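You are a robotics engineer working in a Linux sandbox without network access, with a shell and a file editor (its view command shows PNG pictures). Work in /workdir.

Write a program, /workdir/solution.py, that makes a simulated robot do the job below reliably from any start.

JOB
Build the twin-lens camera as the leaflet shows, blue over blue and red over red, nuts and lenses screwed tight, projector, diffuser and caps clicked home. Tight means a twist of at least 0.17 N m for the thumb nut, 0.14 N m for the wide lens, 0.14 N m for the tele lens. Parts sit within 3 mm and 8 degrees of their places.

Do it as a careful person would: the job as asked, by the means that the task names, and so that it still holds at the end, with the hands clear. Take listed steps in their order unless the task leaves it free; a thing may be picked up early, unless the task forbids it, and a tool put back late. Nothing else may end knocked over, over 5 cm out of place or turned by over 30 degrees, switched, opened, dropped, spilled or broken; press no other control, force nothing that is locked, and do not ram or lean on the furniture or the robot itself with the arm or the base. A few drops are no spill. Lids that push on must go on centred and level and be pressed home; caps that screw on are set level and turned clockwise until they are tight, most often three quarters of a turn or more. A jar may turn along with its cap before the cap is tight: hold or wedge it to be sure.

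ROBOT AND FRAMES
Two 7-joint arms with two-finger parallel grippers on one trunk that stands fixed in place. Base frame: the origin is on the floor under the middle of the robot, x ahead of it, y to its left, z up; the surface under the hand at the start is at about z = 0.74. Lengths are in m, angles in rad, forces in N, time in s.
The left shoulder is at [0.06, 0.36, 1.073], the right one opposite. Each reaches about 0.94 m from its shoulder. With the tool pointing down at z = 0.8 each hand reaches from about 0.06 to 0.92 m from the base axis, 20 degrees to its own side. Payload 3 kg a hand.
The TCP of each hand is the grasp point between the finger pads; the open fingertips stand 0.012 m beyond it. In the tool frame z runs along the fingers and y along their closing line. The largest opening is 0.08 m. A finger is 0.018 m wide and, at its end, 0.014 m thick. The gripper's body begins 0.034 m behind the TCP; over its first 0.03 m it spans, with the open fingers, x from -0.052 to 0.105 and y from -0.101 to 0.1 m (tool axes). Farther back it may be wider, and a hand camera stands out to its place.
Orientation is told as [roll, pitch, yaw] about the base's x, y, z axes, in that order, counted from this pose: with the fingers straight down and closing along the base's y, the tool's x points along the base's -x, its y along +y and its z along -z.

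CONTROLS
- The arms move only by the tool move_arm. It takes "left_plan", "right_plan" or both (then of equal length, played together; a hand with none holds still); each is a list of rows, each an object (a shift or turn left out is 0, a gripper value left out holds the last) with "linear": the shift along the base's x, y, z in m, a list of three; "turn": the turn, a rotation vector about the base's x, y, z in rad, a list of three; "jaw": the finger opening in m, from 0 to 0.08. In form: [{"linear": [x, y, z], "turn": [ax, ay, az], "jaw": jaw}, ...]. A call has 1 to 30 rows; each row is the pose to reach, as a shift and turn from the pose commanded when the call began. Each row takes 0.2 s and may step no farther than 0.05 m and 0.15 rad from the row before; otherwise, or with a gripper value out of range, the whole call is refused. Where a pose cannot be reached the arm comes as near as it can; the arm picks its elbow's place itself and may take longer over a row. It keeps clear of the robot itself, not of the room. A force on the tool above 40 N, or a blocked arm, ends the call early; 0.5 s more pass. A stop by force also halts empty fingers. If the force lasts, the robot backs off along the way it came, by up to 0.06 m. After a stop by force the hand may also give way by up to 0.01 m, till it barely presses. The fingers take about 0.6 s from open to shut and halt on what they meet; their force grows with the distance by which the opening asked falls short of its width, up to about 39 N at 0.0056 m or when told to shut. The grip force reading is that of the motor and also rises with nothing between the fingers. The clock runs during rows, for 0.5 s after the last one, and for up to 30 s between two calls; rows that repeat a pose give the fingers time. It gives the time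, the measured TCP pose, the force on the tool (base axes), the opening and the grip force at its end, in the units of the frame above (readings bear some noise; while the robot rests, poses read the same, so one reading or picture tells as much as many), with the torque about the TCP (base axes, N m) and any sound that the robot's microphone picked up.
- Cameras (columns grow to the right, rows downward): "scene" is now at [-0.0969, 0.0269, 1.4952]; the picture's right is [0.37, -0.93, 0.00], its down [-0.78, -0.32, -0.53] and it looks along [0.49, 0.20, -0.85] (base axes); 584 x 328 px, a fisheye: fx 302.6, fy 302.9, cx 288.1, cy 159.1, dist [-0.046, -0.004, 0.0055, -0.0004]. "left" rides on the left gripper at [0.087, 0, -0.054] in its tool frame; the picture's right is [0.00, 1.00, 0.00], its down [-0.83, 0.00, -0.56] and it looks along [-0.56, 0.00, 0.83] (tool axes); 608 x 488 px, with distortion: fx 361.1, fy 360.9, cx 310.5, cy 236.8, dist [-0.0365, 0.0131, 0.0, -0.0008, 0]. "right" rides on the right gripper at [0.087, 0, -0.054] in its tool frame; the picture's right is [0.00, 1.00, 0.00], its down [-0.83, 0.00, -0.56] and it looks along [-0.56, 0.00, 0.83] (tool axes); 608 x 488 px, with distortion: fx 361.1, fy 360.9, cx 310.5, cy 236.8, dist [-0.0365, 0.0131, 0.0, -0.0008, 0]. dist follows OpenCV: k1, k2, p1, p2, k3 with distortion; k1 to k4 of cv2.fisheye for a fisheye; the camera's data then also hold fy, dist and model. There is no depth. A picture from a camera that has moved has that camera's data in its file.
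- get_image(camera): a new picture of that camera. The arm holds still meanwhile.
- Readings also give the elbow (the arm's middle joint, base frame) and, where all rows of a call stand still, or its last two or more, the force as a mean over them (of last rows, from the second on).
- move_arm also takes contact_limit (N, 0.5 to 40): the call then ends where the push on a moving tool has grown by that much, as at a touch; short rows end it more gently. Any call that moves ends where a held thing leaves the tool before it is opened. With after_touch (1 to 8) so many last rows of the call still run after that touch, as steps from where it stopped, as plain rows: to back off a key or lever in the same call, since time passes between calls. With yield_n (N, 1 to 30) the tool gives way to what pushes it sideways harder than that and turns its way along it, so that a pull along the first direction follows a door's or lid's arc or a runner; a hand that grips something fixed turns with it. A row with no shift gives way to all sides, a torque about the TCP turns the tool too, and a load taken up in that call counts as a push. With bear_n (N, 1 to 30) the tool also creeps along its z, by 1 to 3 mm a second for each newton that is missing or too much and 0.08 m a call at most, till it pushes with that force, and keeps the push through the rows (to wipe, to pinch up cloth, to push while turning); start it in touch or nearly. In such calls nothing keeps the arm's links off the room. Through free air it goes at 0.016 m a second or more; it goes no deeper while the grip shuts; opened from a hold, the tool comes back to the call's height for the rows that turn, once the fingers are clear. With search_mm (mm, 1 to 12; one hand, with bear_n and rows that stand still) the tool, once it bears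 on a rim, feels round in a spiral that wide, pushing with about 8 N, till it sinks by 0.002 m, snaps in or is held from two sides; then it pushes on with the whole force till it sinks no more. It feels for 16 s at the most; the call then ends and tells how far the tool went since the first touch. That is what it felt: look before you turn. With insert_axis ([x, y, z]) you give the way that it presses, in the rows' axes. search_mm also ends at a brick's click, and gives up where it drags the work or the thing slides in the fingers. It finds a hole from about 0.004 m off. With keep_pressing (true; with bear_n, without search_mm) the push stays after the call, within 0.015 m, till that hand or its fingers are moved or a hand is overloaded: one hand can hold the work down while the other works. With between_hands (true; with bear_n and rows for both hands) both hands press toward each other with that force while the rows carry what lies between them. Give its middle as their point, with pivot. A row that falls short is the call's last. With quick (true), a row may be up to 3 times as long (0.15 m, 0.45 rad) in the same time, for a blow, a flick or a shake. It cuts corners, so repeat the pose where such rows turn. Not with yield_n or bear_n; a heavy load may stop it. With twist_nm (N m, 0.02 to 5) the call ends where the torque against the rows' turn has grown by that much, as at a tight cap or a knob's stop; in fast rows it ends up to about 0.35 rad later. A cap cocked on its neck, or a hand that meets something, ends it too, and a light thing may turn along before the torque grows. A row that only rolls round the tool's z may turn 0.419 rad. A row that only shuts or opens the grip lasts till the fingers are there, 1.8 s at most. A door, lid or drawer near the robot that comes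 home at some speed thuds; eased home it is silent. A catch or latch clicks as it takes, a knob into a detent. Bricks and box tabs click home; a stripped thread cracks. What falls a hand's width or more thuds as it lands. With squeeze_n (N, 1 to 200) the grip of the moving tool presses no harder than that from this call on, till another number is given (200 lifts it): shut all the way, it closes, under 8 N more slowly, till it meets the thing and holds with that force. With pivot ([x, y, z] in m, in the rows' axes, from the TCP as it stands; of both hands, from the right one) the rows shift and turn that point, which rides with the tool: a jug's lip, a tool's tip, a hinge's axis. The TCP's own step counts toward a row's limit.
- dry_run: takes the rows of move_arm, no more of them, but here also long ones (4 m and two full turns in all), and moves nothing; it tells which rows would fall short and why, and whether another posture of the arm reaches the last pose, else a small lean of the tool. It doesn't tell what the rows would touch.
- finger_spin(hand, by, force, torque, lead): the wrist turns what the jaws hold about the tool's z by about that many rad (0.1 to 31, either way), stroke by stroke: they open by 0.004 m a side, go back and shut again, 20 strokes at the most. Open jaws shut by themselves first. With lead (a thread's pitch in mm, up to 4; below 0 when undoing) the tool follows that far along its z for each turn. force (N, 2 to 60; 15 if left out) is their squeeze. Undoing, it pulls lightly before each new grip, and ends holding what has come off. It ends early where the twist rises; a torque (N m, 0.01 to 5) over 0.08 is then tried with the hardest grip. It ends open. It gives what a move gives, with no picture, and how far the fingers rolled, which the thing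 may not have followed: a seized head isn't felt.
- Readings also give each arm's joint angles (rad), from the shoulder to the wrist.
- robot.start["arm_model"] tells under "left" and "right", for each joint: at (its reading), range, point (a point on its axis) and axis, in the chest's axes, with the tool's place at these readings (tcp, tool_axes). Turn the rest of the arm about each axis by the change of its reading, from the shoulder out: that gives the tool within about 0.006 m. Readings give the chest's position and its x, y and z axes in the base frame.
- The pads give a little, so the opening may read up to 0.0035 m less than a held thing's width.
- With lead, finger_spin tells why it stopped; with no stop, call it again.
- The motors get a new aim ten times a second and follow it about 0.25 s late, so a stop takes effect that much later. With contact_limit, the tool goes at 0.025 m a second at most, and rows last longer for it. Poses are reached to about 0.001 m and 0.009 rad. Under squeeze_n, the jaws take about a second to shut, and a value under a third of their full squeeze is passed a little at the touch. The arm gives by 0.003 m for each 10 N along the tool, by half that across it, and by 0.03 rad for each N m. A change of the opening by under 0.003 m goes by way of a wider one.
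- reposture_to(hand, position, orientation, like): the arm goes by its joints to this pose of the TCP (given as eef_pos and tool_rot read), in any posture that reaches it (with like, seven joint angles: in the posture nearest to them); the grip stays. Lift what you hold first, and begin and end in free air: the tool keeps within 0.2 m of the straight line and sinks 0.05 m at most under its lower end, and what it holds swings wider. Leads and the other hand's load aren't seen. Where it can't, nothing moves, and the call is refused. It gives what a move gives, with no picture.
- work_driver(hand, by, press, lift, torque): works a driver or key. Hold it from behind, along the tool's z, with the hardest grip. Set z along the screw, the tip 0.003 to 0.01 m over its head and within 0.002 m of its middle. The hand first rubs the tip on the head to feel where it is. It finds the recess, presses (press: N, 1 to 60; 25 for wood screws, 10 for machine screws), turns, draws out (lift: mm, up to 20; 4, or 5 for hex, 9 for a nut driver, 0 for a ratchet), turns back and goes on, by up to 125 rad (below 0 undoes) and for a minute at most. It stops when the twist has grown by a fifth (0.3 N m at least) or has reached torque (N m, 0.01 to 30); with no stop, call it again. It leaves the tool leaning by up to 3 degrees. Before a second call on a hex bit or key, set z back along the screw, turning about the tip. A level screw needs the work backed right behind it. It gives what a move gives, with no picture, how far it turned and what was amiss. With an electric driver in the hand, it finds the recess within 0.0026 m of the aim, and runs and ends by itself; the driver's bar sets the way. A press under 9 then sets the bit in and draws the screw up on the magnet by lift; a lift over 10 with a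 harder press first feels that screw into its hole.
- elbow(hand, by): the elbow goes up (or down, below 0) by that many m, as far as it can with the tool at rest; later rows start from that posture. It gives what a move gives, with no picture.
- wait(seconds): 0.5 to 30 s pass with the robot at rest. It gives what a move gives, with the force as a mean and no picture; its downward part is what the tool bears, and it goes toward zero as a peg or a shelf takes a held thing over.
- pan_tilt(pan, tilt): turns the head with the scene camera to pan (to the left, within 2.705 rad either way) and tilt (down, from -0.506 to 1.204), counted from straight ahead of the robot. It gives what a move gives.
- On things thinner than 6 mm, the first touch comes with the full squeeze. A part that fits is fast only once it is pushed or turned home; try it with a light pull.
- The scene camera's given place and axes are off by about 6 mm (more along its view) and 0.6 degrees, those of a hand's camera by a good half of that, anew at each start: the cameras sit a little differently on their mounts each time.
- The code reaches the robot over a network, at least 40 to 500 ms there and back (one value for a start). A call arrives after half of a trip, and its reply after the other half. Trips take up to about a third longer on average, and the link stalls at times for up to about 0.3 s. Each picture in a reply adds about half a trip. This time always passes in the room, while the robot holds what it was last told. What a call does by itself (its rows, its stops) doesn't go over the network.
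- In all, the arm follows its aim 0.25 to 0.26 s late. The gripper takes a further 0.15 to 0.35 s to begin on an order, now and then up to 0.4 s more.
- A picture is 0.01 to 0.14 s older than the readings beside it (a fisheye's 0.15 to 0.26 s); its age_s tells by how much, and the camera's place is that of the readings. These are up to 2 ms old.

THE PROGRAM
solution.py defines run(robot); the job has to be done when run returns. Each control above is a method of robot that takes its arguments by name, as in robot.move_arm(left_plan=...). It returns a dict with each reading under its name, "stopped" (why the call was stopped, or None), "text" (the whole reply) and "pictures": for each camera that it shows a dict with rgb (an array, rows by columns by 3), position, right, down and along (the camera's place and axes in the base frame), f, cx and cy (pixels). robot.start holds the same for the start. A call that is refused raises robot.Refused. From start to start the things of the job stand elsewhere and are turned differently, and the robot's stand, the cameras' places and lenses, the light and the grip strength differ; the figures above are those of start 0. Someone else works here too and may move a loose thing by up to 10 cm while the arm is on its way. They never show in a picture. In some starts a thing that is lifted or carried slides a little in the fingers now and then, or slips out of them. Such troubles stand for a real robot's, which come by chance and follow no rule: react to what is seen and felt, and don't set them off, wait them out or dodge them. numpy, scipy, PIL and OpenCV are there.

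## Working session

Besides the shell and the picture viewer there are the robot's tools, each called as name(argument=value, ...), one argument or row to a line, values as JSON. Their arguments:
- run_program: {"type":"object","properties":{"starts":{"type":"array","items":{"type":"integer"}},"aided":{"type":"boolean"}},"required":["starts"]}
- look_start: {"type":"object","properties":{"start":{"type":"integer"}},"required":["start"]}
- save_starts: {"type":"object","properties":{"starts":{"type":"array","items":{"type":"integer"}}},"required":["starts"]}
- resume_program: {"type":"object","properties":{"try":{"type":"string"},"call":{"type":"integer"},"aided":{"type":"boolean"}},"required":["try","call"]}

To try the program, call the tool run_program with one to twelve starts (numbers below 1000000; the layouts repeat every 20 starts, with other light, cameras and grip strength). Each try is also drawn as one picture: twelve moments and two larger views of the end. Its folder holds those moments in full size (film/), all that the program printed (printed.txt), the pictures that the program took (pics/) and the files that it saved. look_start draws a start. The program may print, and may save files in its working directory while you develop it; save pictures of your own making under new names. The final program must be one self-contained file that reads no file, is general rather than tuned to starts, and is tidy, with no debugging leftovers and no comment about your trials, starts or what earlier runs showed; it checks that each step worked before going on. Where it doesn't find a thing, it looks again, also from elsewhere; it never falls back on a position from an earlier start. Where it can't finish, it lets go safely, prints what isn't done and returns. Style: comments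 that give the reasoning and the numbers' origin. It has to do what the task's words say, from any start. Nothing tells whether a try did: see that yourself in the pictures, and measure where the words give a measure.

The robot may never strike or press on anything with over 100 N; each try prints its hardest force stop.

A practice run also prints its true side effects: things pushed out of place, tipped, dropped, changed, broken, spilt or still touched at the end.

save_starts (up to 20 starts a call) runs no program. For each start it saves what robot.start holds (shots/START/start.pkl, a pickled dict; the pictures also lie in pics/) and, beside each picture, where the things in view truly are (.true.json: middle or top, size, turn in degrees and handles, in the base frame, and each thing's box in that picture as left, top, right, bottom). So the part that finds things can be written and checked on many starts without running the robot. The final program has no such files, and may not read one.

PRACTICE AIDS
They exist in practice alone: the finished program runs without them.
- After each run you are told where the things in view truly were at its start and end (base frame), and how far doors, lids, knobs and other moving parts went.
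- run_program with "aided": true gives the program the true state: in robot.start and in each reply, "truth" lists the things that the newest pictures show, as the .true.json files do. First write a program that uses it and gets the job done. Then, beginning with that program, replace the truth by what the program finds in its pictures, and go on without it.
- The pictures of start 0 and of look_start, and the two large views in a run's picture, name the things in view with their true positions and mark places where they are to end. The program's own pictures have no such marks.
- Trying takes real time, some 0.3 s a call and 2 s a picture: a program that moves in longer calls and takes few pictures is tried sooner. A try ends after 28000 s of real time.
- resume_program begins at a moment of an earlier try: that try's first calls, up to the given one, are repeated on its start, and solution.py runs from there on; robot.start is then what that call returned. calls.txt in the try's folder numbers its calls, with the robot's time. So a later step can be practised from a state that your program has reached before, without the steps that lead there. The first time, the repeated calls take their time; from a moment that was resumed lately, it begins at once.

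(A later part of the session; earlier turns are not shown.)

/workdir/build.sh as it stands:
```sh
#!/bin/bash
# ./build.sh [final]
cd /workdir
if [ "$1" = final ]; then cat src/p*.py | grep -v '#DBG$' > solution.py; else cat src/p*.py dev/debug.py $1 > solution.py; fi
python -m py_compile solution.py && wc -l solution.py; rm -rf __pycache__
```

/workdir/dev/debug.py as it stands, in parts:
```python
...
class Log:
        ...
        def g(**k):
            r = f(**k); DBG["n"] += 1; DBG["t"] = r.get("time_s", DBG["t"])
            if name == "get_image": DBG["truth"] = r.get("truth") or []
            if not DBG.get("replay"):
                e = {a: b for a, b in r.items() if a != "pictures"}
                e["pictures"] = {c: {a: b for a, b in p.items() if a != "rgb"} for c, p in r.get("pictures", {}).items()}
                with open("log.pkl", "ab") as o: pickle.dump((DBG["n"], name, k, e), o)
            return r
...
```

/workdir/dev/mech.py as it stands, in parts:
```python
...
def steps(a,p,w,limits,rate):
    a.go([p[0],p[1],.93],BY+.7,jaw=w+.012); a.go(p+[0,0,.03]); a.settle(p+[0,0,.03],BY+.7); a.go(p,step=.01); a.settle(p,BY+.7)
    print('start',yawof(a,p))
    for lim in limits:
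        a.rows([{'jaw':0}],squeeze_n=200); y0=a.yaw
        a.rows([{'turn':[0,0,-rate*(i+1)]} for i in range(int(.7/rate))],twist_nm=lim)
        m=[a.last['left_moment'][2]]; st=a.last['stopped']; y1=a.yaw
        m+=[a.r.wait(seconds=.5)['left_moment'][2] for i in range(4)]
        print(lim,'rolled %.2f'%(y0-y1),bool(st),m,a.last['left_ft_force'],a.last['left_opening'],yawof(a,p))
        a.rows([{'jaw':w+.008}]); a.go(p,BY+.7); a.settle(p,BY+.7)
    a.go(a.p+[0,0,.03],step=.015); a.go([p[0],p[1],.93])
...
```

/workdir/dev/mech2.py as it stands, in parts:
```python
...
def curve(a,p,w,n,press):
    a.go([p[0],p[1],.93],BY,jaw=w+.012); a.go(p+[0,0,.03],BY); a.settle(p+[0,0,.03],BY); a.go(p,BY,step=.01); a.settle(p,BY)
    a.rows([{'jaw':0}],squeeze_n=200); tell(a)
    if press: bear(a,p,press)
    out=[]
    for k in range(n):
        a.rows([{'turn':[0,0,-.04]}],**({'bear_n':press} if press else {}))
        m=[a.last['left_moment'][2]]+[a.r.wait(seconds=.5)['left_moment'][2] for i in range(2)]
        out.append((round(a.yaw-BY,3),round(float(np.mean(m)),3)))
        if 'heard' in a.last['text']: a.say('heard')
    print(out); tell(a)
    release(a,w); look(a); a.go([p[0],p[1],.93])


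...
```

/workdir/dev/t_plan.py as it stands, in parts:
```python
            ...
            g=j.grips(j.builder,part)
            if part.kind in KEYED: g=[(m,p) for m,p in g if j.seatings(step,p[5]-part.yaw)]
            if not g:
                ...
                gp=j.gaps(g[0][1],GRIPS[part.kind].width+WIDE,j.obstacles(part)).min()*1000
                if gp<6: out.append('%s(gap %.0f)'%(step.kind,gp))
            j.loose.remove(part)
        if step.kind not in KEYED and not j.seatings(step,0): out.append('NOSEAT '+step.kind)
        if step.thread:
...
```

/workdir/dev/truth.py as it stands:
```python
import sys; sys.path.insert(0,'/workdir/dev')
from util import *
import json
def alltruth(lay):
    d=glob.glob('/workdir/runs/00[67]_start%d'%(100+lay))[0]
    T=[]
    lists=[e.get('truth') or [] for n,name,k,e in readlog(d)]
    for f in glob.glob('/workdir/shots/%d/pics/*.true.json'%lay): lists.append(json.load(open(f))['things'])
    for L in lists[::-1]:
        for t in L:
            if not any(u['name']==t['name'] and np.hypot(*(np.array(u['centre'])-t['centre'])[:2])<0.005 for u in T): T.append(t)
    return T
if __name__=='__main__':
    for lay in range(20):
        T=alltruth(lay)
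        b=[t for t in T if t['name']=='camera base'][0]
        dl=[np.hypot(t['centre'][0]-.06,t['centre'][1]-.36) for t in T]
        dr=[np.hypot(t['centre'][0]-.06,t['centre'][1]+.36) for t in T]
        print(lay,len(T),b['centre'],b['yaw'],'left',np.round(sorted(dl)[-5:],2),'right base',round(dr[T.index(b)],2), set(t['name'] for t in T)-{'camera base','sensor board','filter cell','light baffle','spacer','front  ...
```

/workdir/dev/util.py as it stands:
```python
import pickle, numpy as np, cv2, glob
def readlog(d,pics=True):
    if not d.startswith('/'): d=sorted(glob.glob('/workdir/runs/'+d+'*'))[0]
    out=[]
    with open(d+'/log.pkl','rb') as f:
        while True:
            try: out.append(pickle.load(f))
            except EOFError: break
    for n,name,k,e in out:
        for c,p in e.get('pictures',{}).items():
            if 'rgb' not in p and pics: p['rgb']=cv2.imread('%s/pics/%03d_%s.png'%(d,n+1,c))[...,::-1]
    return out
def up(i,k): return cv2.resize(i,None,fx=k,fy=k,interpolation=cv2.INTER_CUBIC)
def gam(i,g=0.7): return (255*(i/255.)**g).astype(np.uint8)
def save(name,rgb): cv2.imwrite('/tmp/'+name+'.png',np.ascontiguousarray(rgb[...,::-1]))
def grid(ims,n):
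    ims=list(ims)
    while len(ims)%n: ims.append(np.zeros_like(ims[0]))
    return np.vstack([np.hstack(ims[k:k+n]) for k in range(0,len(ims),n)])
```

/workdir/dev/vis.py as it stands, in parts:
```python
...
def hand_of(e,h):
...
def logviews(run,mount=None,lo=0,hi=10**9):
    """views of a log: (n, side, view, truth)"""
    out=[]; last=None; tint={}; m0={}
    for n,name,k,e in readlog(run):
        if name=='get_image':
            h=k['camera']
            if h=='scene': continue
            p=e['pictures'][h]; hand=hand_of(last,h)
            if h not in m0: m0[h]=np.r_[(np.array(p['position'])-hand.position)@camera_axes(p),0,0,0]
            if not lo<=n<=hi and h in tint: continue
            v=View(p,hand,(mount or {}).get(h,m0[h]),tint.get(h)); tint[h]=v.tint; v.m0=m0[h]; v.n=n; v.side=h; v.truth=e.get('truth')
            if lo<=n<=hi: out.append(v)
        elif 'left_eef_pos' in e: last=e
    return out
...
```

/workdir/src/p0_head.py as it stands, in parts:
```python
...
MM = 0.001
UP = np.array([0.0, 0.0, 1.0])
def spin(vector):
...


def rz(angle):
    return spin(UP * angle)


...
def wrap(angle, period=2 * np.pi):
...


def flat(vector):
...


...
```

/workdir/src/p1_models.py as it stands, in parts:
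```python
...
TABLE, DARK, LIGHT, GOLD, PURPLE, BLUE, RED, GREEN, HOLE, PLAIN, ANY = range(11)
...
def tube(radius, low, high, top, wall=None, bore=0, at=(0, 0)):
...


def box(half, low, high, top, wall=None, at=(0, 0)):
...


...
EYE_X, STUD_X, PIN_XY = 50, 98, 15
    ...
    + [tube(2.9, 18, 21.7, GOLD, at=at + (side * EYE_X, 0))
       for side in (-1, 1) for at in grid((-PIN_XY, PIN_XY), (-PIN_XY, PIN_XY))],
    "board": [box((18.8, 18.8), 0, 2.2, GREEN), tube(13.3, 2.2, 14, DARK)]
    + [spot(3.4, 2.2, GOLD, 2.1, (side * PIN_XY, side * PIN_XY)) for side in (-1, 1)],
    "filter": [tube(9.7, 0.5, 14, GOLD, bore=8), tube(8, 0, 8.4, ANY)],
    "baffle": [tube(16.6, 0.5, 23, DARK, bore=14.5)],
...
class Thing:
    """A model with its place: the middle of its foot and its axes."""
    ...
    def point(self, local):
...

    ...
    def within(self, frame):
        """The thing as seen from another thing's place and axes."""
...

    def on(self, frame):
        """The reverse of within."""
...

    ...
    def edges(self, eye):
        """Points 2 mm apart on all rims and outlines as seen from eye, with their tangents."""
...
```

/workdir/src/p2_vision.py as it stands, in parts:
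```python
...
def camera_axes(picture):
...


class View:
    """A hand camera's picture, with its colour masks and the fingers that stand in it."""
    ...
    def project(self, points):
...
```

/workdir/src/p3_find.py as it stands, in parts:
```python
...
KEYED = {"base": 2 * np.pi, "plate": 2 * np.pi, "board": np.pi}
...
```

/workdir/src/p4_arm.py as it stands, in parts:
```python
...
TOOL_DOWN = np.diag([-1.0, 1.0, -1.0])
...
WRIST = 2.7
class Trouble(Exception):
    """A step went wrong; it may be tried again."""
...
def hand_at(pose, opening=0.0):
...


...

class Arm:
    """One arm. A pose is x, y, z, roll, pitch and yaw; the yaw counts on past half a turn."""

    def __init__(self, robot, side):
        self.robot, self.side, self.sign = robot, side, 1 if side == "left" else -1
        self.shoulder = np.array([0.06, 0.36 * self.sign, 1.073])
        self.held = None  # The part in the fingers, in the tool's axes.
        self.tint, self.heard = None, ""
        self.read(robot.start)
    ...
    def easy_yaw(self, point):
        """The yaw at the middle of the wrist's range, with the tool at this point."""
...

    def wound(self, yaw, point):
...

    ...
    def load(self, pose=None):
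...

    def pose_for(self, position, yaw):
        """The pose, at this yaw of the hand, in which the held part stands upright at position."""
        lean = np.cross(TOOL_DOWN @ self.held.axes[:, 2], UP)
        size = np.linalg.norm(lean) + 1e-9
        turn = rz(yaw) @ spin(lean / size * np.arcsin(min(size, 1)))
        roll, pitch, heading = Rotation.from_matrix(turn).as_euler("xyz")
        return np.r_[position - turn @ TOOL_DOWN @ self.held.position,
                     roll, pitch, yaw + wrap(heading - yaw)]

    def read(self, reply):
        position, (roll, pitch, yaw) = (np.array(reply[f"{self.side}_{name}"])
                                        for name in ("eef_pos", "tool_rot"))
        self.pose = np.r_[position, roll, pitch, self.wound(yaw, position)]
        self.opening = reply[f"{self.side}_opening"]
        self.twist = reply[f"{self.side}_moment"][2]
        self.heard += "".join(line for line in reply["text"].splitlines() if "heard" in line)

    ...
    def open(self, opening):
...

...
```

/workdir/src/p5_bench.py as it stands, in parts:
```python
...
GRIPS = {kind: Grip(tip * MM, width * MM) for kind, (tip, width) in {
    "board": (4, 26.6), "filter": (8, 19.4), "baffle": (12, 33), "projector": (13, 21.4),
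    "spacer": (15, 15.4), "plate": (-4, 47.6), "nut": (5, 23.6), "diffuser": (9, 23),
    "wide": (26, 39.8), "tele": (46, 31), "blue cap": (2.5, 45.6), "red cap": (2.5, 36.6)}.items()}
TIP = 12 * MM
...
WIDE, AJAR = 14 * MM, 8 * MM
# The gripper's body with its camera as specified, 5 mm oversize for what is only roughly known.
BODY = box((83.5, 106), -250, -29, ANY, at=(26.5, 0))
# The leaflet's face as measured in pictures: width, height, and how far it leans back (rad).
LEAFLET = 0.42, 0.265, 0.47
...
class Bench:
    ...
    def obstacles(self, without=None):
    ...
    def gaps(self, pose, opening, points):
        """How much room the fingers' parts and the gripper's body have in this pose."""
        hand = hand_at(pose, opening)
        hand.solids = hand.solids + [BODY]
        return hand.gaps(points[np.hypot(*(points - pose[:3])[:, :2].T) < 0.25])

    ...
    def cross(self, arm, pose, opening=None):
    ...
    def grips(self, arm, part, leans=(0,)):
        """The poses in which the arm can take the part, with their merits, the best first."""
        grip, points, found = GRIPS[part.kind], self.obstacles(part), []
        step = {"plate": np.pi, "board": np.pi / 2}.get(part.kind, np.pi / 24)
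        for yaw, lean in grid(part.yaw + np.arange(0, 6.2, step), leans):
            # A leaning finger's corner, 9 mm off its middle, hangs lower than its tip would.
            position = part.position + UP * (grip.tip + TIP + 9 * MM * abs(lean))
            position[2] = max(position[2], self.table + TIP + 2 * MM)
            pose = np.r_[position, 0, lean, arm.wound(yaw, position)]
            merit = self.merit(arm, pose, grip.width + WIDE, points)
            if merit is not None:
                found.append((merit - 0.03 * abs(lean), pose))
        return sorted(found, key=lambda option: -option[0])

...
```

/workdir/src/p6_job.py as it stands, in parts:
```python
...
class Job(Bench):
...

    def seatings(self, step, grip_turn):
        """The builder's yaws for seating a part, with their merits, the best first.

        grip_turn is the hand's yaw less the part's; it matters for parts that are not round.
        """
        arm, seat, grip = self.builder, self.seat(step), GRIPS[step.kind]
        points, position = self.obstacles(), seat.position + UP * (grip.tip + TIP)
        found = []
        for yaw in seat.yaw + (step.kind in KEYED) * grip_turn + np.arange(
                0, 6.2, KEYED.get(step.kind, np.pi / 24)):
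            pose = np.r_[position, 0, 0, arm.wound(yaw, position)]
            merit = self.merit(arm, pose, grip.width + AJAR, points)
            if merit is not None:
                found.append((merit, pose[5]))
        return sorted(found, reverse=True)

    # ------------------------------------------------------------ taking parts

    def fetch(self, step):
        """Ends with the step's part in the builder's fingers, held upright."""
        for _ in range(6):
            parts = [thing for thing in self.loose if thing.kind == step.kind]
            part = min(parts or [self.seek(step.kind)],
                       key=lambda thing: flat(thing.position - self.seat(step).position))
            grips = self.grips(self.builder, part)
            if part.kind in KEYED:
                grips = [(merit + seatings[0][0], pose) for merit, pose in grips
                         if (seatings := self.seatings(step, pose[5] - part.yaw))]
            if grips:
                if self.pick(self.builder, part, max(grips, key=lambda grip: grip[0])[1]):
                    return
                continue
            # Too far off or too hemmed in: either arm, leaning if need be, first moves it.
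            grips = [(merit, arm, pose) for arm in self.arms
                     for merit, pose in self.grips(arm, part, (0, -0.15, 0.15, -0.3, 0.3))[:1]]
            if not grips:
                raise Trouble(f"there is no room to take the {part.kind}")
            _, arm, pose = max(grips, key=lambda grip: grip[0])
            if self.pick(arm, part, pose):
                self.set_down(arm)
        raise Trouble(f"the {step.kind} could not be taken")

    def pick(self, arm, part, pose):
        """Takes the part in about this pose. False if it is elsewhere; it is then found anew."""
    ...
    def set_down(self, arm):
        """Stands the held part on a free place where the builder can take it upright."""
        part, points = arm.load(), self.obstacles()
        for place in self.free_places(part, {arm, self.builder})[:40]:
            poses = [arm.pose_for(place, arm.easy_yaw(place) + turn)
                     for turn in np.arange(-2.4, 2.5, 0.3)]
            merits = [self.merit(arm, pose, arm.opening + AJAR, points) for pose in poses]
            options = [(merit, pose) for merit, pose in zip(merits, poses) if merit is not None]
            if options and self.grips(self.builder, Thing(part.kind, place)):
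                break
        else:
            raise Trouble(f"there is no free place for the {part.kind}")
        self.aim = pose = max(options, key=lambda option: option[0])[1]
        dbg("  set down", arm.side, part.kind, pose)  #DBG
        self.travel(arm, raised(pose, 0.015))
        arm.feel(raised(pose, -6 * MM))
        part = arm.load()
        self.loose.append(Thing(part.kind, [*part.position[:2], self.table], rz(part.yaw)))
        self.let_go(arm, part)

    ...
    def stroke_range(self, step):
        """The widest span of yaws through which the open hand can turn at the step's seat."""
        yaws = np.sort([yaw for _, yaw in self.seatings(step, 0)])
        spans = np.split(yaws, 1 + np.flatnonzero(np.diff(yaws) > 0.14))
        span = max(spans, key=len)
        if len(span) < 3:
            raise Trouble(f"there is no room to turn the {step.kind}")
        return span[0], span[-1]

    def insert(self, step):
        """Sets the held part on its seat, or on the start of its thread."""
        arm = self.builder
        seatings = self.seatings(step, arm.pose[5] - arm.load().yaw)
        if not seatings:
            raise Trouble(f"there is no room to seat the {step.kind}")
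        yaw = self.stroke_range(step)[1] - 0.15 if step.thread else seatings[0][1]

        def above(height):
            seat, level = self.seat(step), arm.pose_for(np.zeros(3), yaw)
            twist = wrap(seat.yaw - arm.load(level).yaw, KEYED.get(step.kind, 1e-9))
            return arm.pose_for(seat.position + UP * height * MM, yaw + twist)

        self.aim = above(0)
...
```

View /tmp/a.png

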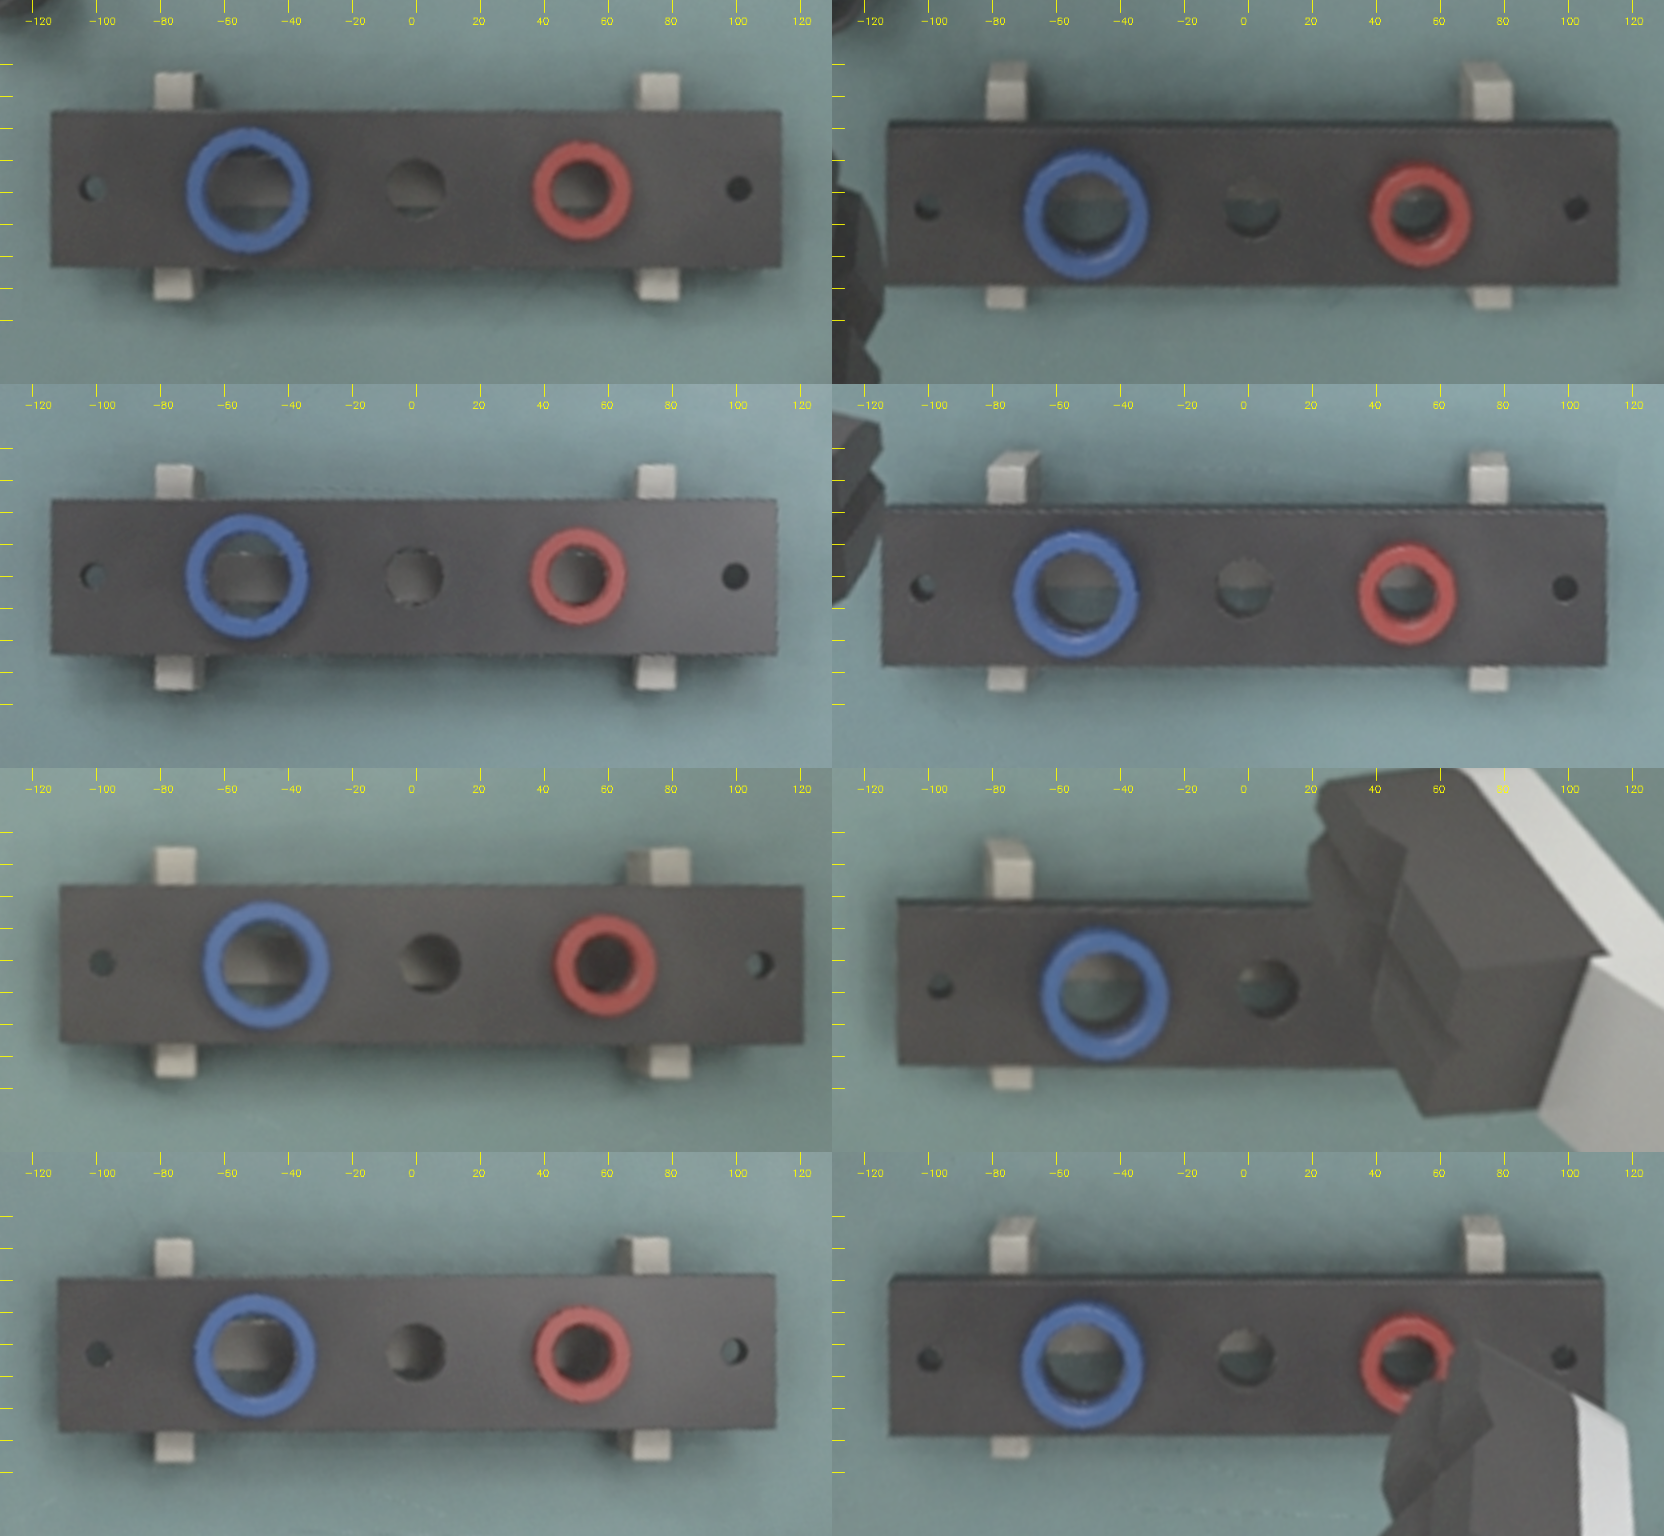

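```bash
cd /workdir/dev && python - <<'EOF'
s=open('util.py').read()
a=s.index("    for n,name,k,e in out:"); b=s.index("    return out")
s=s[:a]+'''    files={c:sorted((f for f in glob.glob('%s/pics/*_%s.png'%(d,c)) if '/000_' not in f),key=lambda f:int(f.split('/')[-1].split('_')[0])) for c in('left','right','scene')}
    for n,name,k,e in out:
        for c,p in e.get('pictures',{}).items():
            if 'rgb' not in p and pics: p['rgb']=cv2.imread(files[c].pop(0))[...,::-1]
'''+s[b:]
open('util.py','w').write(s)
EOF
rm /tmp/a.png; python - <<'EOF'
from vis import *
L=readlog('015'); last=None; ims=[]
for n,name,k,e in L:
    if name=='get_image' and k['camera']=='right':
        p=e['pictures']['right']; v=View(p,hand_of(last,'right'),np.r_[(p['position']-np.array(last['right_eef_pos']))@camera_axes(p),0,0,0])
        h=hand_of(last,'left'); im=gam(p['rgb'],.8).copy()
        b=Thing('b',h.position,h.axes,[box((78.5,101),-64,-34,ANY,at=(26.5,0))]+h.solids)
        for u in v.project(b.edges(v.position)[0]): cv2.circle(im,tuple(np.rint(u).astype(int).tolist()),0,(255,255,0),-1)
        ims.append(im[::-1,::-1])
    elif 'left_eef_pos' in e: last=e
save('a',util.grid(ims,3))
for r in ('009','011'):
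  for n,name,k,e in readlog(r):
    if 'left_opening' in e and .046<e['left_opening']<.049: print(r,n,e['left_eef_pos'],e['left_ft_force'],e['left_moment'])
EOF
```

```text
009 157 [0.5962, 0.5318, 0.7628] [-0.3, 0.0, -0.3] [-0.02, -0.03, 0.02]
009 159 [0.5949, 0.5312, 0.7925] [0.5, 0.6, -1.6] [-0.02, 0.01, -0.01]
009 160 [0.5959, 0.5329, 0.8778] [0.5, -0.6, -2.8] [0.0, 0.01, -0.02]
009 161 [0.5959, 0.5328, 0.8792] [-0.8, -0.2, -2.2] [-0.01, 0.0, 0.03]
009 162 [0.5397, 0.2106, 0.8814] [-0.2, 0.7, -2.5] [-0.06, 0.02, 0.01]
009 163 [0.532, 0.2084, 0.8142] [-0.4, 0.3, -1.7] [-0.02, -0.07, -0.02]
009 164 [0.5366, 0.208, 0.8181] [0.6, 0.0, -2.8] [0.01, -0.01, 0.01]
009 165 [0.5357, 0.2087, 0.8175] [-0.1, 0.4, -1.1] [0.01, -0.04, 0.04]
009 166 [0.5363, 0.2093, 0.817] [1.1, 0.4, -2.1] [-0.04, 0.02, -0.02]
009 167 [0.5362, 0.2094, 0.8171] [0.9, 0.4, -2.3] [-0.01, -0.02, -0.03]
009 168 [0.5362, 0.2094, 0.8171] [-0.7, 0.1, -2.4] [-0.03, 0.02, -0.02]
009 169 [0.5356, 0.2085, 0.8165] [-0.5, 0.7, -1.7] [0.01, -0.01, 0.0]
009 171 [0.5363, 0.2075, 0.7964] [0.0, 0.0, -0.9] [0.11, -0.01, 0.02]
009 172 [0.537, 0.2082, 0.7966] [-0.7, 0.7, 3.2] [0.19, -0.05, -0.05]
011 71 [0.5957, 0.532, 0.7623] [0.4, 0.5, 0.6] [0.02, 0.01, 0.0]
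011 73 [0.5969, 0.5321, 0.7918] [0.2, -0.1, -1.9] [-0.01, 0.0, 0.01]
011 74 [0.5963, 0.5306, 0.9189] [0.2, 0.3, -1.4] [-0.01, 0.01, 0.0]
011 75 [0.5961, 0.5316, 0.9193] [0.5, -0.2, -2.2] [0.02, -0.02, 0.0]
011 76 [0.5407, 0.203, 0.92] [0.2, 0.8, -1.3] [-0.07, 0.04, -0.07]
011 77 [0.5368, 0.2046, 0.8165] [0.5, 0.2, -1.5] [-0.02, -0.02, -0.04]
011 78 [0.5395, 0.2018, 0.8157] [0.9, -0.7, -1.9] [-0.02, 0.01, 0.01]
011 79 [0.5395, 0.2036, 0.817] [0.7, 0.1, 0.1] [0.05, 0.03, 0.01]
011 80 [0.5384, 0.2028, 0.8162] [-0.6, -0.1, -1.5] [-0.01, 0.03, 0.0]
011 81 [0.5385, 0.2028, 0.8161] [-0.7, -0.6, -1.5] [-0.04, -0.02, -0.02]
011 82 [0.5386, 0.2031, 0.8168] [0.8, -0.1, -1.6] [0.0, -0.01, -0.03]
011 83 [0.5391, 0.2031, 0.8163] [0.6, -0.5, -1.2] [-0.01, 0.01, 0.01]
011 85 [0.5396, 0.2031, 0.8162] [-0.2, -0.5, -1.2] [-0.05, -0.01, 0.04]
011 86 [0.5391, 0.2024, 0.8011] [-0.4, -0.2, 1.0] [-0.05, -0.01, -0.02]
011 87 [0.5392, 0.2024, 0.8011] [-1.4, -0.3, 3.3] [-0.12, 0.03, -0.05]
011 216 [0.4755, 0.0464, 0.9229] [0.6, 0.2, -0.2] [-0.02, 0.03, 0.02]
011 217 [0.4801, 0.043, 0.8308] [0.0, -0.8, 0.4] [0.0, 0.0, 0.0]
011 218 [0.4734, 0.0443, 0.8319] [0.6, 0.0, -1.0] [0.0, -0.01, -0.04]
011 219 [0.4744, 0.0436, 0.8343] [-0.5, -0.4, 0.5] [0.03, 0.01, 0.01]
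011 220 [0.4716, 0.0439, 0.7985] [-0.1, 0.2, -0.8] [0.01, 0.0, -0.08]
011 221 [0.4754, 0.0448, 0.7986] [-0.5, -0.5, -1.2] [-0.02, 0.02, 0.01]
011 222 [0.4759, 0.0442, 0.7984] [0.5, 0.6, 1.1] [0.04, -0.04, 0.0]
011 223 [0.474, 0.0437, 0.7971] [0.4, 0.4, 0.6] [0.0, -0.01, -0.01]
011 224 [0.4757, 0.0442, 0.7973] [-0.1, 0.2, -0.3] [0.03, 0.0, 0.05]
011 225 [0.4749, 0.0431, 0.7982] [0.3, 0.6, -0.9] [0.0, 0.0, 0.01]
011 226 [0.4744, 0.0439, 0.7983] [0.1, -0.1, 0.3] [0.03, 0.0, -0.01]
011 243 [0.525, 0.1527, 0.8529] [-0.2, -0.2, -0.1] [0.01, 0.01, -0.03]
011 245 [0.5243, 0.1527, 0.8519] [-0.2, 0.8, -0.3] [-0.01, 0.03, 0.02]
011 247 [0.5236, 0.1526, 0.8808] [0.4, 0.7, -0.4] [-0.04, 0.0, -0.03]
011 249 [0.5241, 0.153, 0.98] [0.0, 0.0, -0.8] [0.0, 0.03, 0.0]
```

View /tmp/a.png

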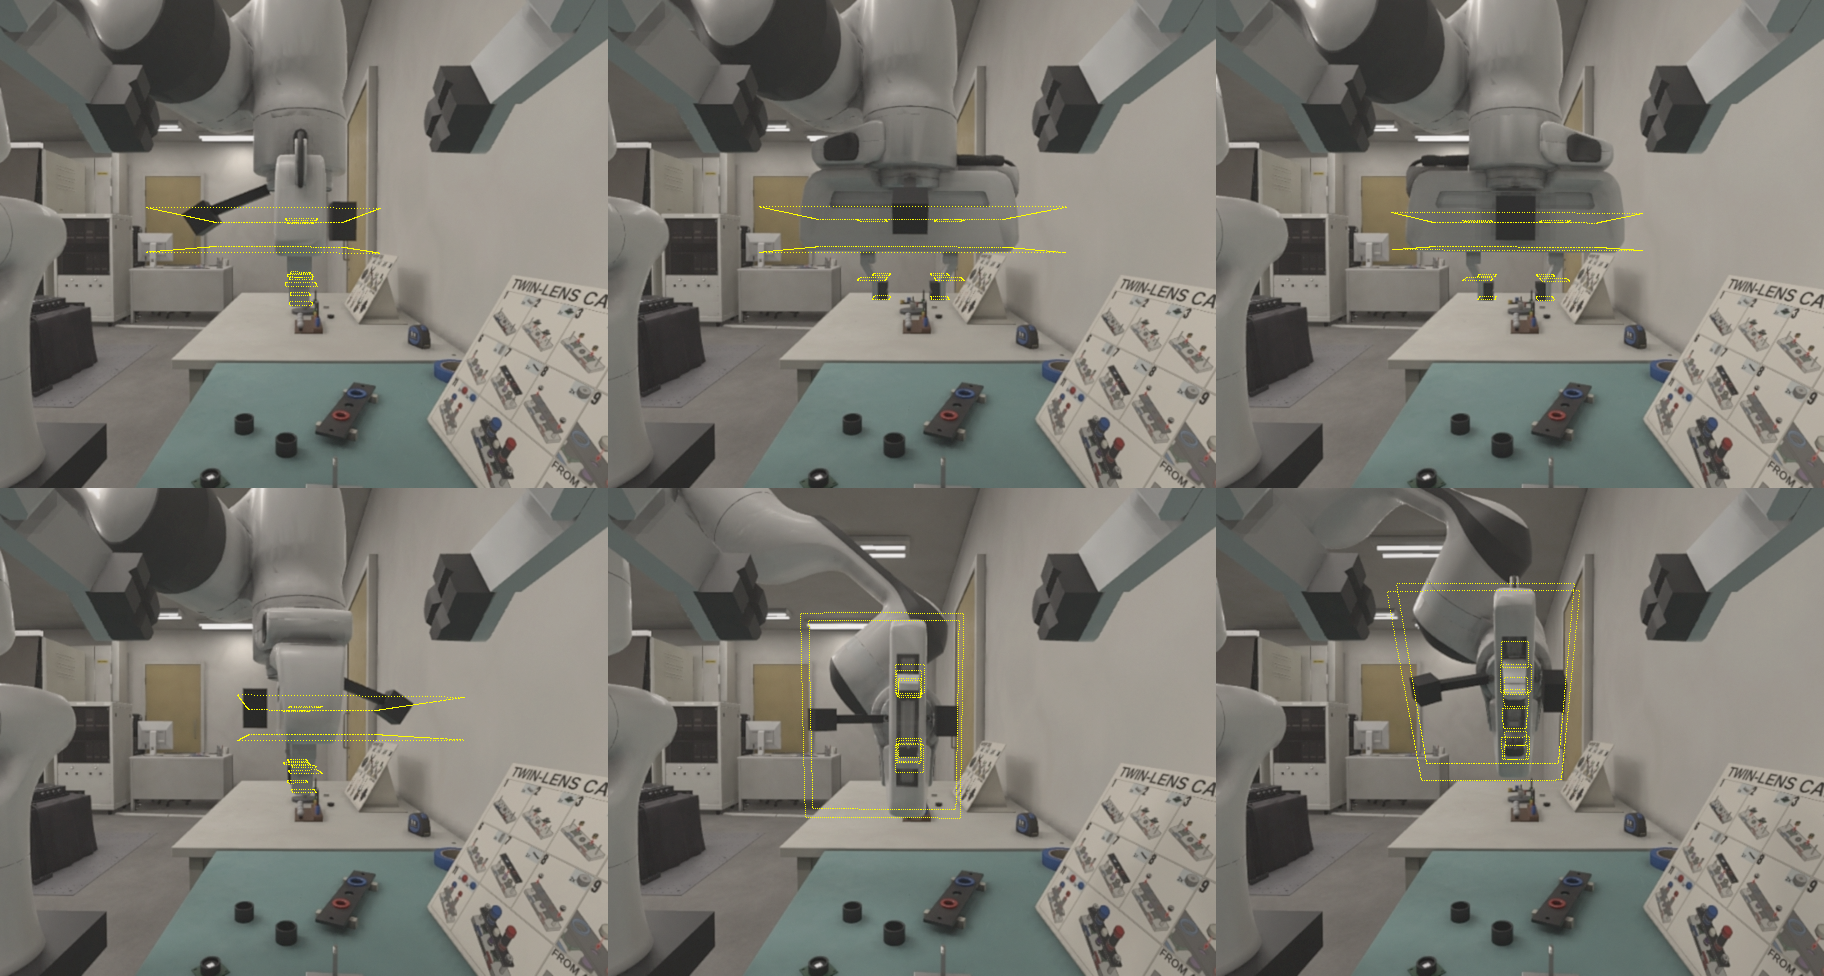

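```bash
cd /workdir && cat > dev/ed.py <<'EOF'
def ed(path, *pairs):
    path='/workdir/src/'+path if not path.startswith('/') else path
    s=open(path).read()
    for a,b in zip(pairs[::2],pairs[1::2]):
        assert s.count(a)==1,(s.count(a),a)
        s=s.replace(a,b)
    open(path,'w').write(s)
def between(path,a,b,new):
    path='/workdir/src/'+path
    s=open(path).read(); assert s.count(a)==1,a
    i=s.index(a); j=s.index(b,i) if b else len(s)
    open(path,'w').write(s[:i]+new+s[j:])
EOF
cd dev && python - <<'EOF'
from ed import *
ed('p1_models.py','''for at in grid((-PIN_XY, PIN_XY), (-PIN_XY, PIN_XY))],
''','''for at in grid((-PIN_XY, PIN_XY), (-PIN_XY, PIN_XY))]
    + [tube(1.5, 21.7, 29, ANY, at=(side * EYE_X + pin, pin))
       for side in (-1, 1) for pin in (-PIN_XY, PIN_XY)],
''')
between('p4_arm.py','    def pose_for(','    def read(','')
ed('p4_arm.py','''class Arm:''','''def pose_for(held, position, yaw):
    """The pose, at this yaw of the hand, in which a held part stands upright at position."""
    lean = np.cross(TOOL_DOWN @ held.axes[:, 2], UP)
    size = np.linalg.norm(lean) + 1e-9
    turn = rz(yaw) @ spin(lean / size * np.arcsin(min(size, 1)))
    roll, pitch, heading = Rotation.from_matrix(turn).as_euler("xyz")
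    return np.r_[position - turn @ TOOL_DOWN @ held.position, roll, pitch, yaw + wrap(heading - yaw)]


class Arm:''')
between('p5_bench.py',"# The gripper's body with","# The leaflet's face",'''# The gripper as the other hand's camera shows it, 5 mm oversize: the slim body, the lump behind
# it, the camera on its stalk, the body's wider top, and the wrist.
BODY = [box((26, 106), -70, -29, ANY), box((29, 27), -70, -36, ANY, at=(-28, 0)),
        box((55, 20), -110, -37, ANY, at=(55, 0)), box((57, 106), -110, -65, ANY),
        box((85, 106), -250, -100, ANY)]
''')
ed('p5_bench.py','hand.solids + [BODY]','hand.solids + BODY','"nut": (5,','"nut": (6,')
between('p5_bench.py',"        step = {\"plate\": np.pi","        return sorted(found",'''        yaws, offsets = np.arange(0, 6.2, np.pi / 24), [0]
        if part.kind == "plate":
            # Only across its width, and anywhere between its rails.
            yaws, offsets = (0, np.pi), np.arange(-48, 49, 12) * MM
        for yaw, lean, offset in grid(part.yaw + np.array(yaws), leans, offsets):
            # A leaning finger's corner, 9 mm off its middle, hangs lower than its tip would.
            position = part.point([offset, 0, grip.tip + TIP + 9 * MM * abs(lean)])
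            position[2] = max(position[2], self.table + TIP + 2 * MM)
            pose = np.r_[position, 0, lean, arm.wound(yaw, position)]
            merit = self.merit(arm, pose, grip.width + WIDE, points)
            if merit is not None:
                found.append((merit - 0.03 * abs(lean) - 0.5 * abs(offset), pose))
''')
between('p6_job.py','    def seatings(','    # ------------------------------------------------------------ taking','''    def seating(self, step, held, yaw, height=0):
        """The pose that brings a held part so many mm over its seat, as near this yaw as fits."""
        seat = self.seat(step)
        if step.kind in KEYED:
            part = held.on(hand_at(pose_for(held, seat.position, yaw)))
            yaw += wrap(seat.yaw - part.yaw, KEYED[step.kind])
        return pose_for(held, seat.position + UP * height * MM, yaw)

    def seatings(self, step, held):
        """The yaws at which the builder can seat a held part, with their merits, the best first."""
        arm, points, found = self.builder, self.obstacles(), []
        for turn in np.arange(-WRIST, WRIST, 1.3 if step.kind in KEYED else 0.1):
            pose = self.seating(step, held, arm.easy_yaw(self.seat(step).position) + turn)
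            merit = self.merit(arm, pose, GRIPS[step.kind].width + AJAR, points)
            if merit is not None:
                found.append((merit, pose[5]))
        return sorted(found, reverse=True)

''')
ed('p6_job.py','self.seatings(step, pose[5] - part.yaw))','self.seatings(step, part.within(hand_at(pose))))',
'poses = [arm.pose_for(place,','poses = [pose_for(arm.held, place,',
'self.seatings(step, 0)])','self.seatings(step, self.builder.held)])','np.diff(yaws) > 0.14','np.diff(yaws) > 0.15',
'self.seatings(step, arm.pose[5] - arm.load().yaw)','self.seatings(step, arm.held)',
'''            seat, level = self.seat(step), arm.pose_for(np.zeros(3), yaw)
            twist = wrap(seat.yaw - arm.load(level).yaw, KEYED.get(step.kind, 1e-9))
            return arm.pose_for(seat.position + UP * height * MM, yaw + twist)
''','''            return self.seating(step, arm.held, yaw, height)
''')
ed('/workdir/dev/t_plan.py','j.seatings(step,p[5]-part.yaw)]','j.seatings(step,part.within(hand_at(p)))]',
"        if step.kind not in KEYED and not j.seatings(step,0)","        j.builder.held=Thing(step.kind,[0,0,GRIPS[step.kind].tip+TIP],TOOL_DOWN)\n        if step.kind not in KEYED and not j.seatings(step,j.builder.held)",
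"                if gp<6: out.append","                if flat(g[0][1]-part.position)>.001: out.append('offset %.0f'%(flat(g[0][1]-part.position)*1000))\n                if gp<6: out.append")
EOF
python t_plan.py
```

```text
Traceback (most recent call last):
  File "/workdir/dev/t_plan.py", line 29, in <module>
    if flat(g[0][1]-part.position)>.001: out.append('offset %.0f'%(flat(g[0][1]-part.position)*1000))
            ~~~~~~~^~~~~~~~~~~~~~
ValueError: operands could not be broadcast together with shapes (6,) (3,) 
```

```bash
cd /workdir/dev && sed -i 's/g\[0\]\[1\]-part.position/g[0][1][:3]-part.position/g' t_plan.py && python t_plan.py
```

```text
0 miss 0 4s ['filter(gap 2)', 'projector:r', 'spacer:r', 'offset 48', 'plate(gap 1)']
1 miss 0 5s ['spacer:r', 'tele:r/-0.30', 'blue cap:r']
2 miss 0 4s ['red cap:r']
3 miss 0 5s ['projector:r', 'spacer:r', 'nut(gap 1)', 'nut:r', 'wide:r']
4 miss 0 5s ['spacer(gap 4)', 'NOGRIP nut', 'wide:r', 'red cap:r/-0.30']
5 miss 0 5s ['board(gap 3)', 'spacer:r', 'red cap:r/-0.15']
6 miss 0 4s ['wide:r', 'red cap:r']
7 miss 0 5s ['projector:r', 'plate(gap 3)', 'nut stroke 1.5']
8 miss 0 5s ['spacer:r', 'nut(gap 1)', 'nut:r', 'wide:r', 'blue cap:r']
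9 miss 0 6s ['filter:l/-0.30', 'nut:r', 'nut:r', 'blue cap:r']
10 miss 0 5s ['nut:r', 'diffuser:r', 'tele:r']
11 miss 0 4s ['diffuser:r']
12 miss 0 5s ['projector:r', 'nut:r', 'nut:r', 'tele:r']
13 miss 0 5s ['spacer:r', 'tele:r']
14 miss 0 4s ['blue cap:r']
15 miss 0 6s ['spacer:r', 'diffuser:r/-0.30', 'blue cap:l/-0.30']
16 miss 0 6s ['spacer:r', 'spacer:r', 'nut(gap 1)', 'nut:r', 'diffuser:r', 'tele:r']
17 miss 0 4s ['filter(gap 3)', 'diffuser(gap 3)']
18 miss 0 5s ['diffuser(gap 3)']
19 miss 0 5s ['nut:r', 'tele:r']
```

```bash
cd /workdir/dev && python - <<'EOF'
from ed import *
between('p6_job.py',"            # Too far off or too hemmed in","    def pick(",'''            # It is too far off or hemmed in: it has to be moved, or else a neighbour first.
            nearest = sorted(self.loose, key=lambda thing: flat(thing.position - part.position))
            if not any(self.shift(thing) for thing in nearest[:3]):
                raise Trouble(f"there is no room to take the {part.kind}")
        raise Trouble(f"the {step.kind} could not be taken")

    def shift(self, part):
        """Has either arm, leaning if need be, move a part to a free place; False if neither can."""
        grips = [(merit, arm, pose) for arm in self.arms
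                 for merit, pose in self.grips(arm, part, np.linspace(-0.45, 0.45, 7))[:1]]
        if grips:
            _, arm, pose = max(grips, key=lambda grip: grip[0])
            if self.pick(arm, part, pose):
                self.set_down(arm)
        return bool(grips)

''')
EOF
cd .. && ./build.sh
```

```text
1415 solution.py
```

run_program(
  starts=[118],
  aided=true,
)

```text
start 118: the program ran to its end; ended at 116 s after 83 calls; force stops 0; side effects: none; picture: runs/016_start118/film.png
truly, at the start (base frame, m): camera base middle [0.539, 0.203, 0.771], turned -94.0 degrees; sensor board middle [0.384, 0.341, 0.747], turned 41.0 degrees; filter cell middle [0.442, 0.286, 0.747], turned 167.0 degrees; light baffle middle [0.483, 0.415, 0.751], turned 138.0 degrees; spacer middle [0.581, 0.029, 0.755], turned 154.0 degrees; sensor board middle [0.367, 0.145, 0.747], turned 134.0 degrees; filter cell middle [0.647, 0.296, 0.747], turned -17.0 degrees; light baffle middle [0.409, 0.478, 0.751], turned -75.0 degrees; spacer middle [0.702, 0.176, 0.755], turned -136.0 degrees; front plate middle [0.596, 0.532, 0.759], turned -115.0 degrees; thumb nut middle [0.441, 0.116, 0.747], turned -1.0 degrees; thumb nut middle [0.607, -0.042, 0.747], turned -27.0 degrees; dot projector middle [0.494, -0.119, 0.753], turned -67.0 degrees; diffuser middle [0.457, 0.232, 0.749], turned -66.0 degrees; wide lens middle [0.661, 0.122, 0.76], turned -178.0 degrees; lens cap middle [0.336, 0.054, 0.746], turned 124.0 degrees
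truly, at the end (base frame, m): camera base middle [0.539, 0.203, 0.771], turned -94.0 degrees; sensor board middle [0.384, 0.341, 0.747], turned 41.0 degrees; filter cell middle [0.442, 0.286, 0.747], turned 167.0 degrees; light baffle middle [0.483, 0.415, 0.751], turned 138.0 degrees; spacer middle [0.581, 0.029, 0.755], turned 154.0 degrees; sensor board middle [0.367, 0.145, 0.747], turned 134.0 degrees; filter cell middle [0.647, 0.296, 0.747], turned -17.0 degrees; light baffle middle [0.409, 0.478, 0.751], turned -75.0 degrees; front plate middle [0.596, 0.532, 0.759], turned -115.0 degrees; thumb nut middle [0.441, 0.116, 0.747], turned -1.0 degrees; thumb nut middle [0.607, -0.042, 0.747], turned -27.0 degrees; dot projector middle [0.494, -0.119, 0.753], turned -67.0 degrees; diffuser middle [0.457, 0.232, 0.749], turned -66.0 degrees; wide lens middle [0.661, 0.122, 0.76], turned -178.0 degrees; lens cap middle [0.336, 0.054, 0.746], turned 124.0 degrees; tele lens middle [0.475, 0.044, 0.77], turned 8.0 degrees
[79 100s] calibrate left base [ -1.  -40.3 -90.5  -2.4   4.4   1.2] [539.  202.5 739.5] 0.8154783231816554
[82 113s]   STOP stopped in row 14 (right hand): the arm was blocked (forearm on something outside); the commanded pose is now the measured one [ 344.9 -263.8 1054.3   -0.3    0.1   79.7]
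Stopped: the right hand met something on its way. Not done: board, board, filter, filter, baffle, baffle, projector, spacer, spacer, plate, nut, nut, diffuser, wide, tele, blue cap, red cap.
[83 116s] real time 138 cpu 21
```

```bash
cd /workdir/dev && python - <<'EOF'
from vis import *
np.set_printoptions(precision=2)
for n,name,k,e in readlog('016',False):
    if name=='move_arm' and 'right_plan' in k: print(n,e['right_eef_pos'],e['right_tool_rot'],e['right_elbow'],e['right_joint angles'],e['right_ft_force'],e['stopped'])
print(e['text'])
EOF
ls ../runs/016*/film
```

```text
2 [0.3797, -0.2991, 1.0883] [0.002, 0.197, -0.002] [-0.0465, -0.3797, 1.3803] [0.169, -0.59, -0.002, 2.56, 0.035, 1.367, 0.159] [0.0, -0.2, -0.3] None
3 [0.3796, -0.3004, 1.0356] [0.0, 0.202, 0.0] [-0.0267, -0.3743, 1.3862] [0.168, -0.536, 0.0, 2.658, 0.035, 1.218, 0.154] [0.9, -0.7, 1.4] None
6 [0.5314, -0.3009, 1.0377] [0.0, 0.204, -0.002] [0.1213, -0.3537, 1.3937] [0.143, -0.065, -0.026, 2.199, 0.023, 1.21, 0.106] [0.2, 0.5, 0.5] None
9 [0.677, -0.3038, 1.0385] [0.0, 0.204, -0.002] [0.2529, -0.3383, 1.3382] [0.117, 0.368, -0.037, 1.616, 0.03, 1.36, 0.073] [0.7, -0.1, 0.4] None
10 [0.6804, -0.2983, 1.0342] [-0.001, 0.203, 0.009] [0.2506, -0.3381, 1.3363] [0.122, 0.382, -0.033, 1.607, 0.028, 1.354, 0.073] [0.4, 0.1, 0.1] None
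13 [0.6811, -0.0776, 1.0356] [-0.007, 0.19, 0.002] [0.2859, -0.2727, 1.2908] [0.353, 0.576, 0.075, 1.306, 0.03, 1.436, 0.41] [0.9, -0.8, -0.1] None
16 [0.5279, -0.0802, 1.0344] [0.001, 0.201, -0.003] [0.1671, -0.3056, 1.3774] [0.387, 0.127, 0.124, 1.976, 0.089, 1.215, 0.478] [-0.5, 0.1, 0.4] None
19 [0.3812, -0.0823, 1.0357] [0.001, 0.201, -0.003] [0.0544, -0.3443, 1.4001] [0.456, -0.243, 0.201, 2.402, 0.187, 1.147, 0.559] [-0.2, -1.2, 0.2] None
22 [0.3301, -0.4196, 1.0536] [0.007, -0.002, 0.002] [-0.1442, -0.3977, 1.3236] [0.073, -0.935, -0.279, 2.868, -0.234, 1.201, -0.01] [0.3, -0.5, -0.7] None
82 [0.3449, -0.2638, 1.0543] [-0.005, 0.002, 1.391] [-0.0747, -0.4852, 1.3442] [0.621, -0.831, -0.279, 2.812, -0.23, 1.147, -0.866] [-0.3, 0.2, -0.2] stopped in row 14 (right hand): the arm was blocked (forearm on something outside); the commanded pose is now the measured one
83 [0.3289, -0.4213, 1.0542] [0.002, 0.003, -0.007] [-0.1439, -0.3851, 1.3265] [0.024, -0.927, -0.236, 2.866, -0.201, 1.201, -0.037] [-0.7, -0.1, -0.3] None
time_s: 115.9
left_eef_pos: [0.331, 0.4186, 1.0536]
left_tool_rot: [-0.004, 0.004, -0.003]
left_ft_force: [0.3, 0.2, -0.4]
left_moment: [-0.03, 0.01, 0.01]
left_opening: 0.0799
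left_grasp_force: 0.1
left_joint angles: [-1.045, -1.178, 0.721, 2.817, 0.663, 1.433, -0.834]
left_elbow: [-0.025, 0.1002, 1.2507]
right_eef_pos: [0.3289, -0.4213, 1.0542]
right_tool_rot: [0.002, 0.003, -0.007]
right_ft_force: [-0.7, -0.1, -0.3]
right_moment: [0.02, -0.01, 0.0]
right_opening: 0.0799
right_grasp_force: 0.1
right_joint angles: [0.024, -0.927, -0.236, 2.866, -0.201, 1.201, -0.037]
right_elbow: [-0.1439, -0.3851, 1.3265]
right joints allow a turn about the tool's z of: [2.967, -4.363]
chest position: [0.0001, 0.0003, 1.0729]
chest axes: [[1.0, 0.0, -0.0001], [0.0, 1.0, -0.0002], [0.0001, 0.0002, 1.0]]
head pan, tilt: [0.752, 0.901]
stops so far: 1
00_0s.png
01_11s.png
02_18s.png
03_29s.png
04_40s.png
05_55s.png
06_60s.png
07_74s.png
08_85s.png
09_98s.png
10_107s.png
11_116s.png
```

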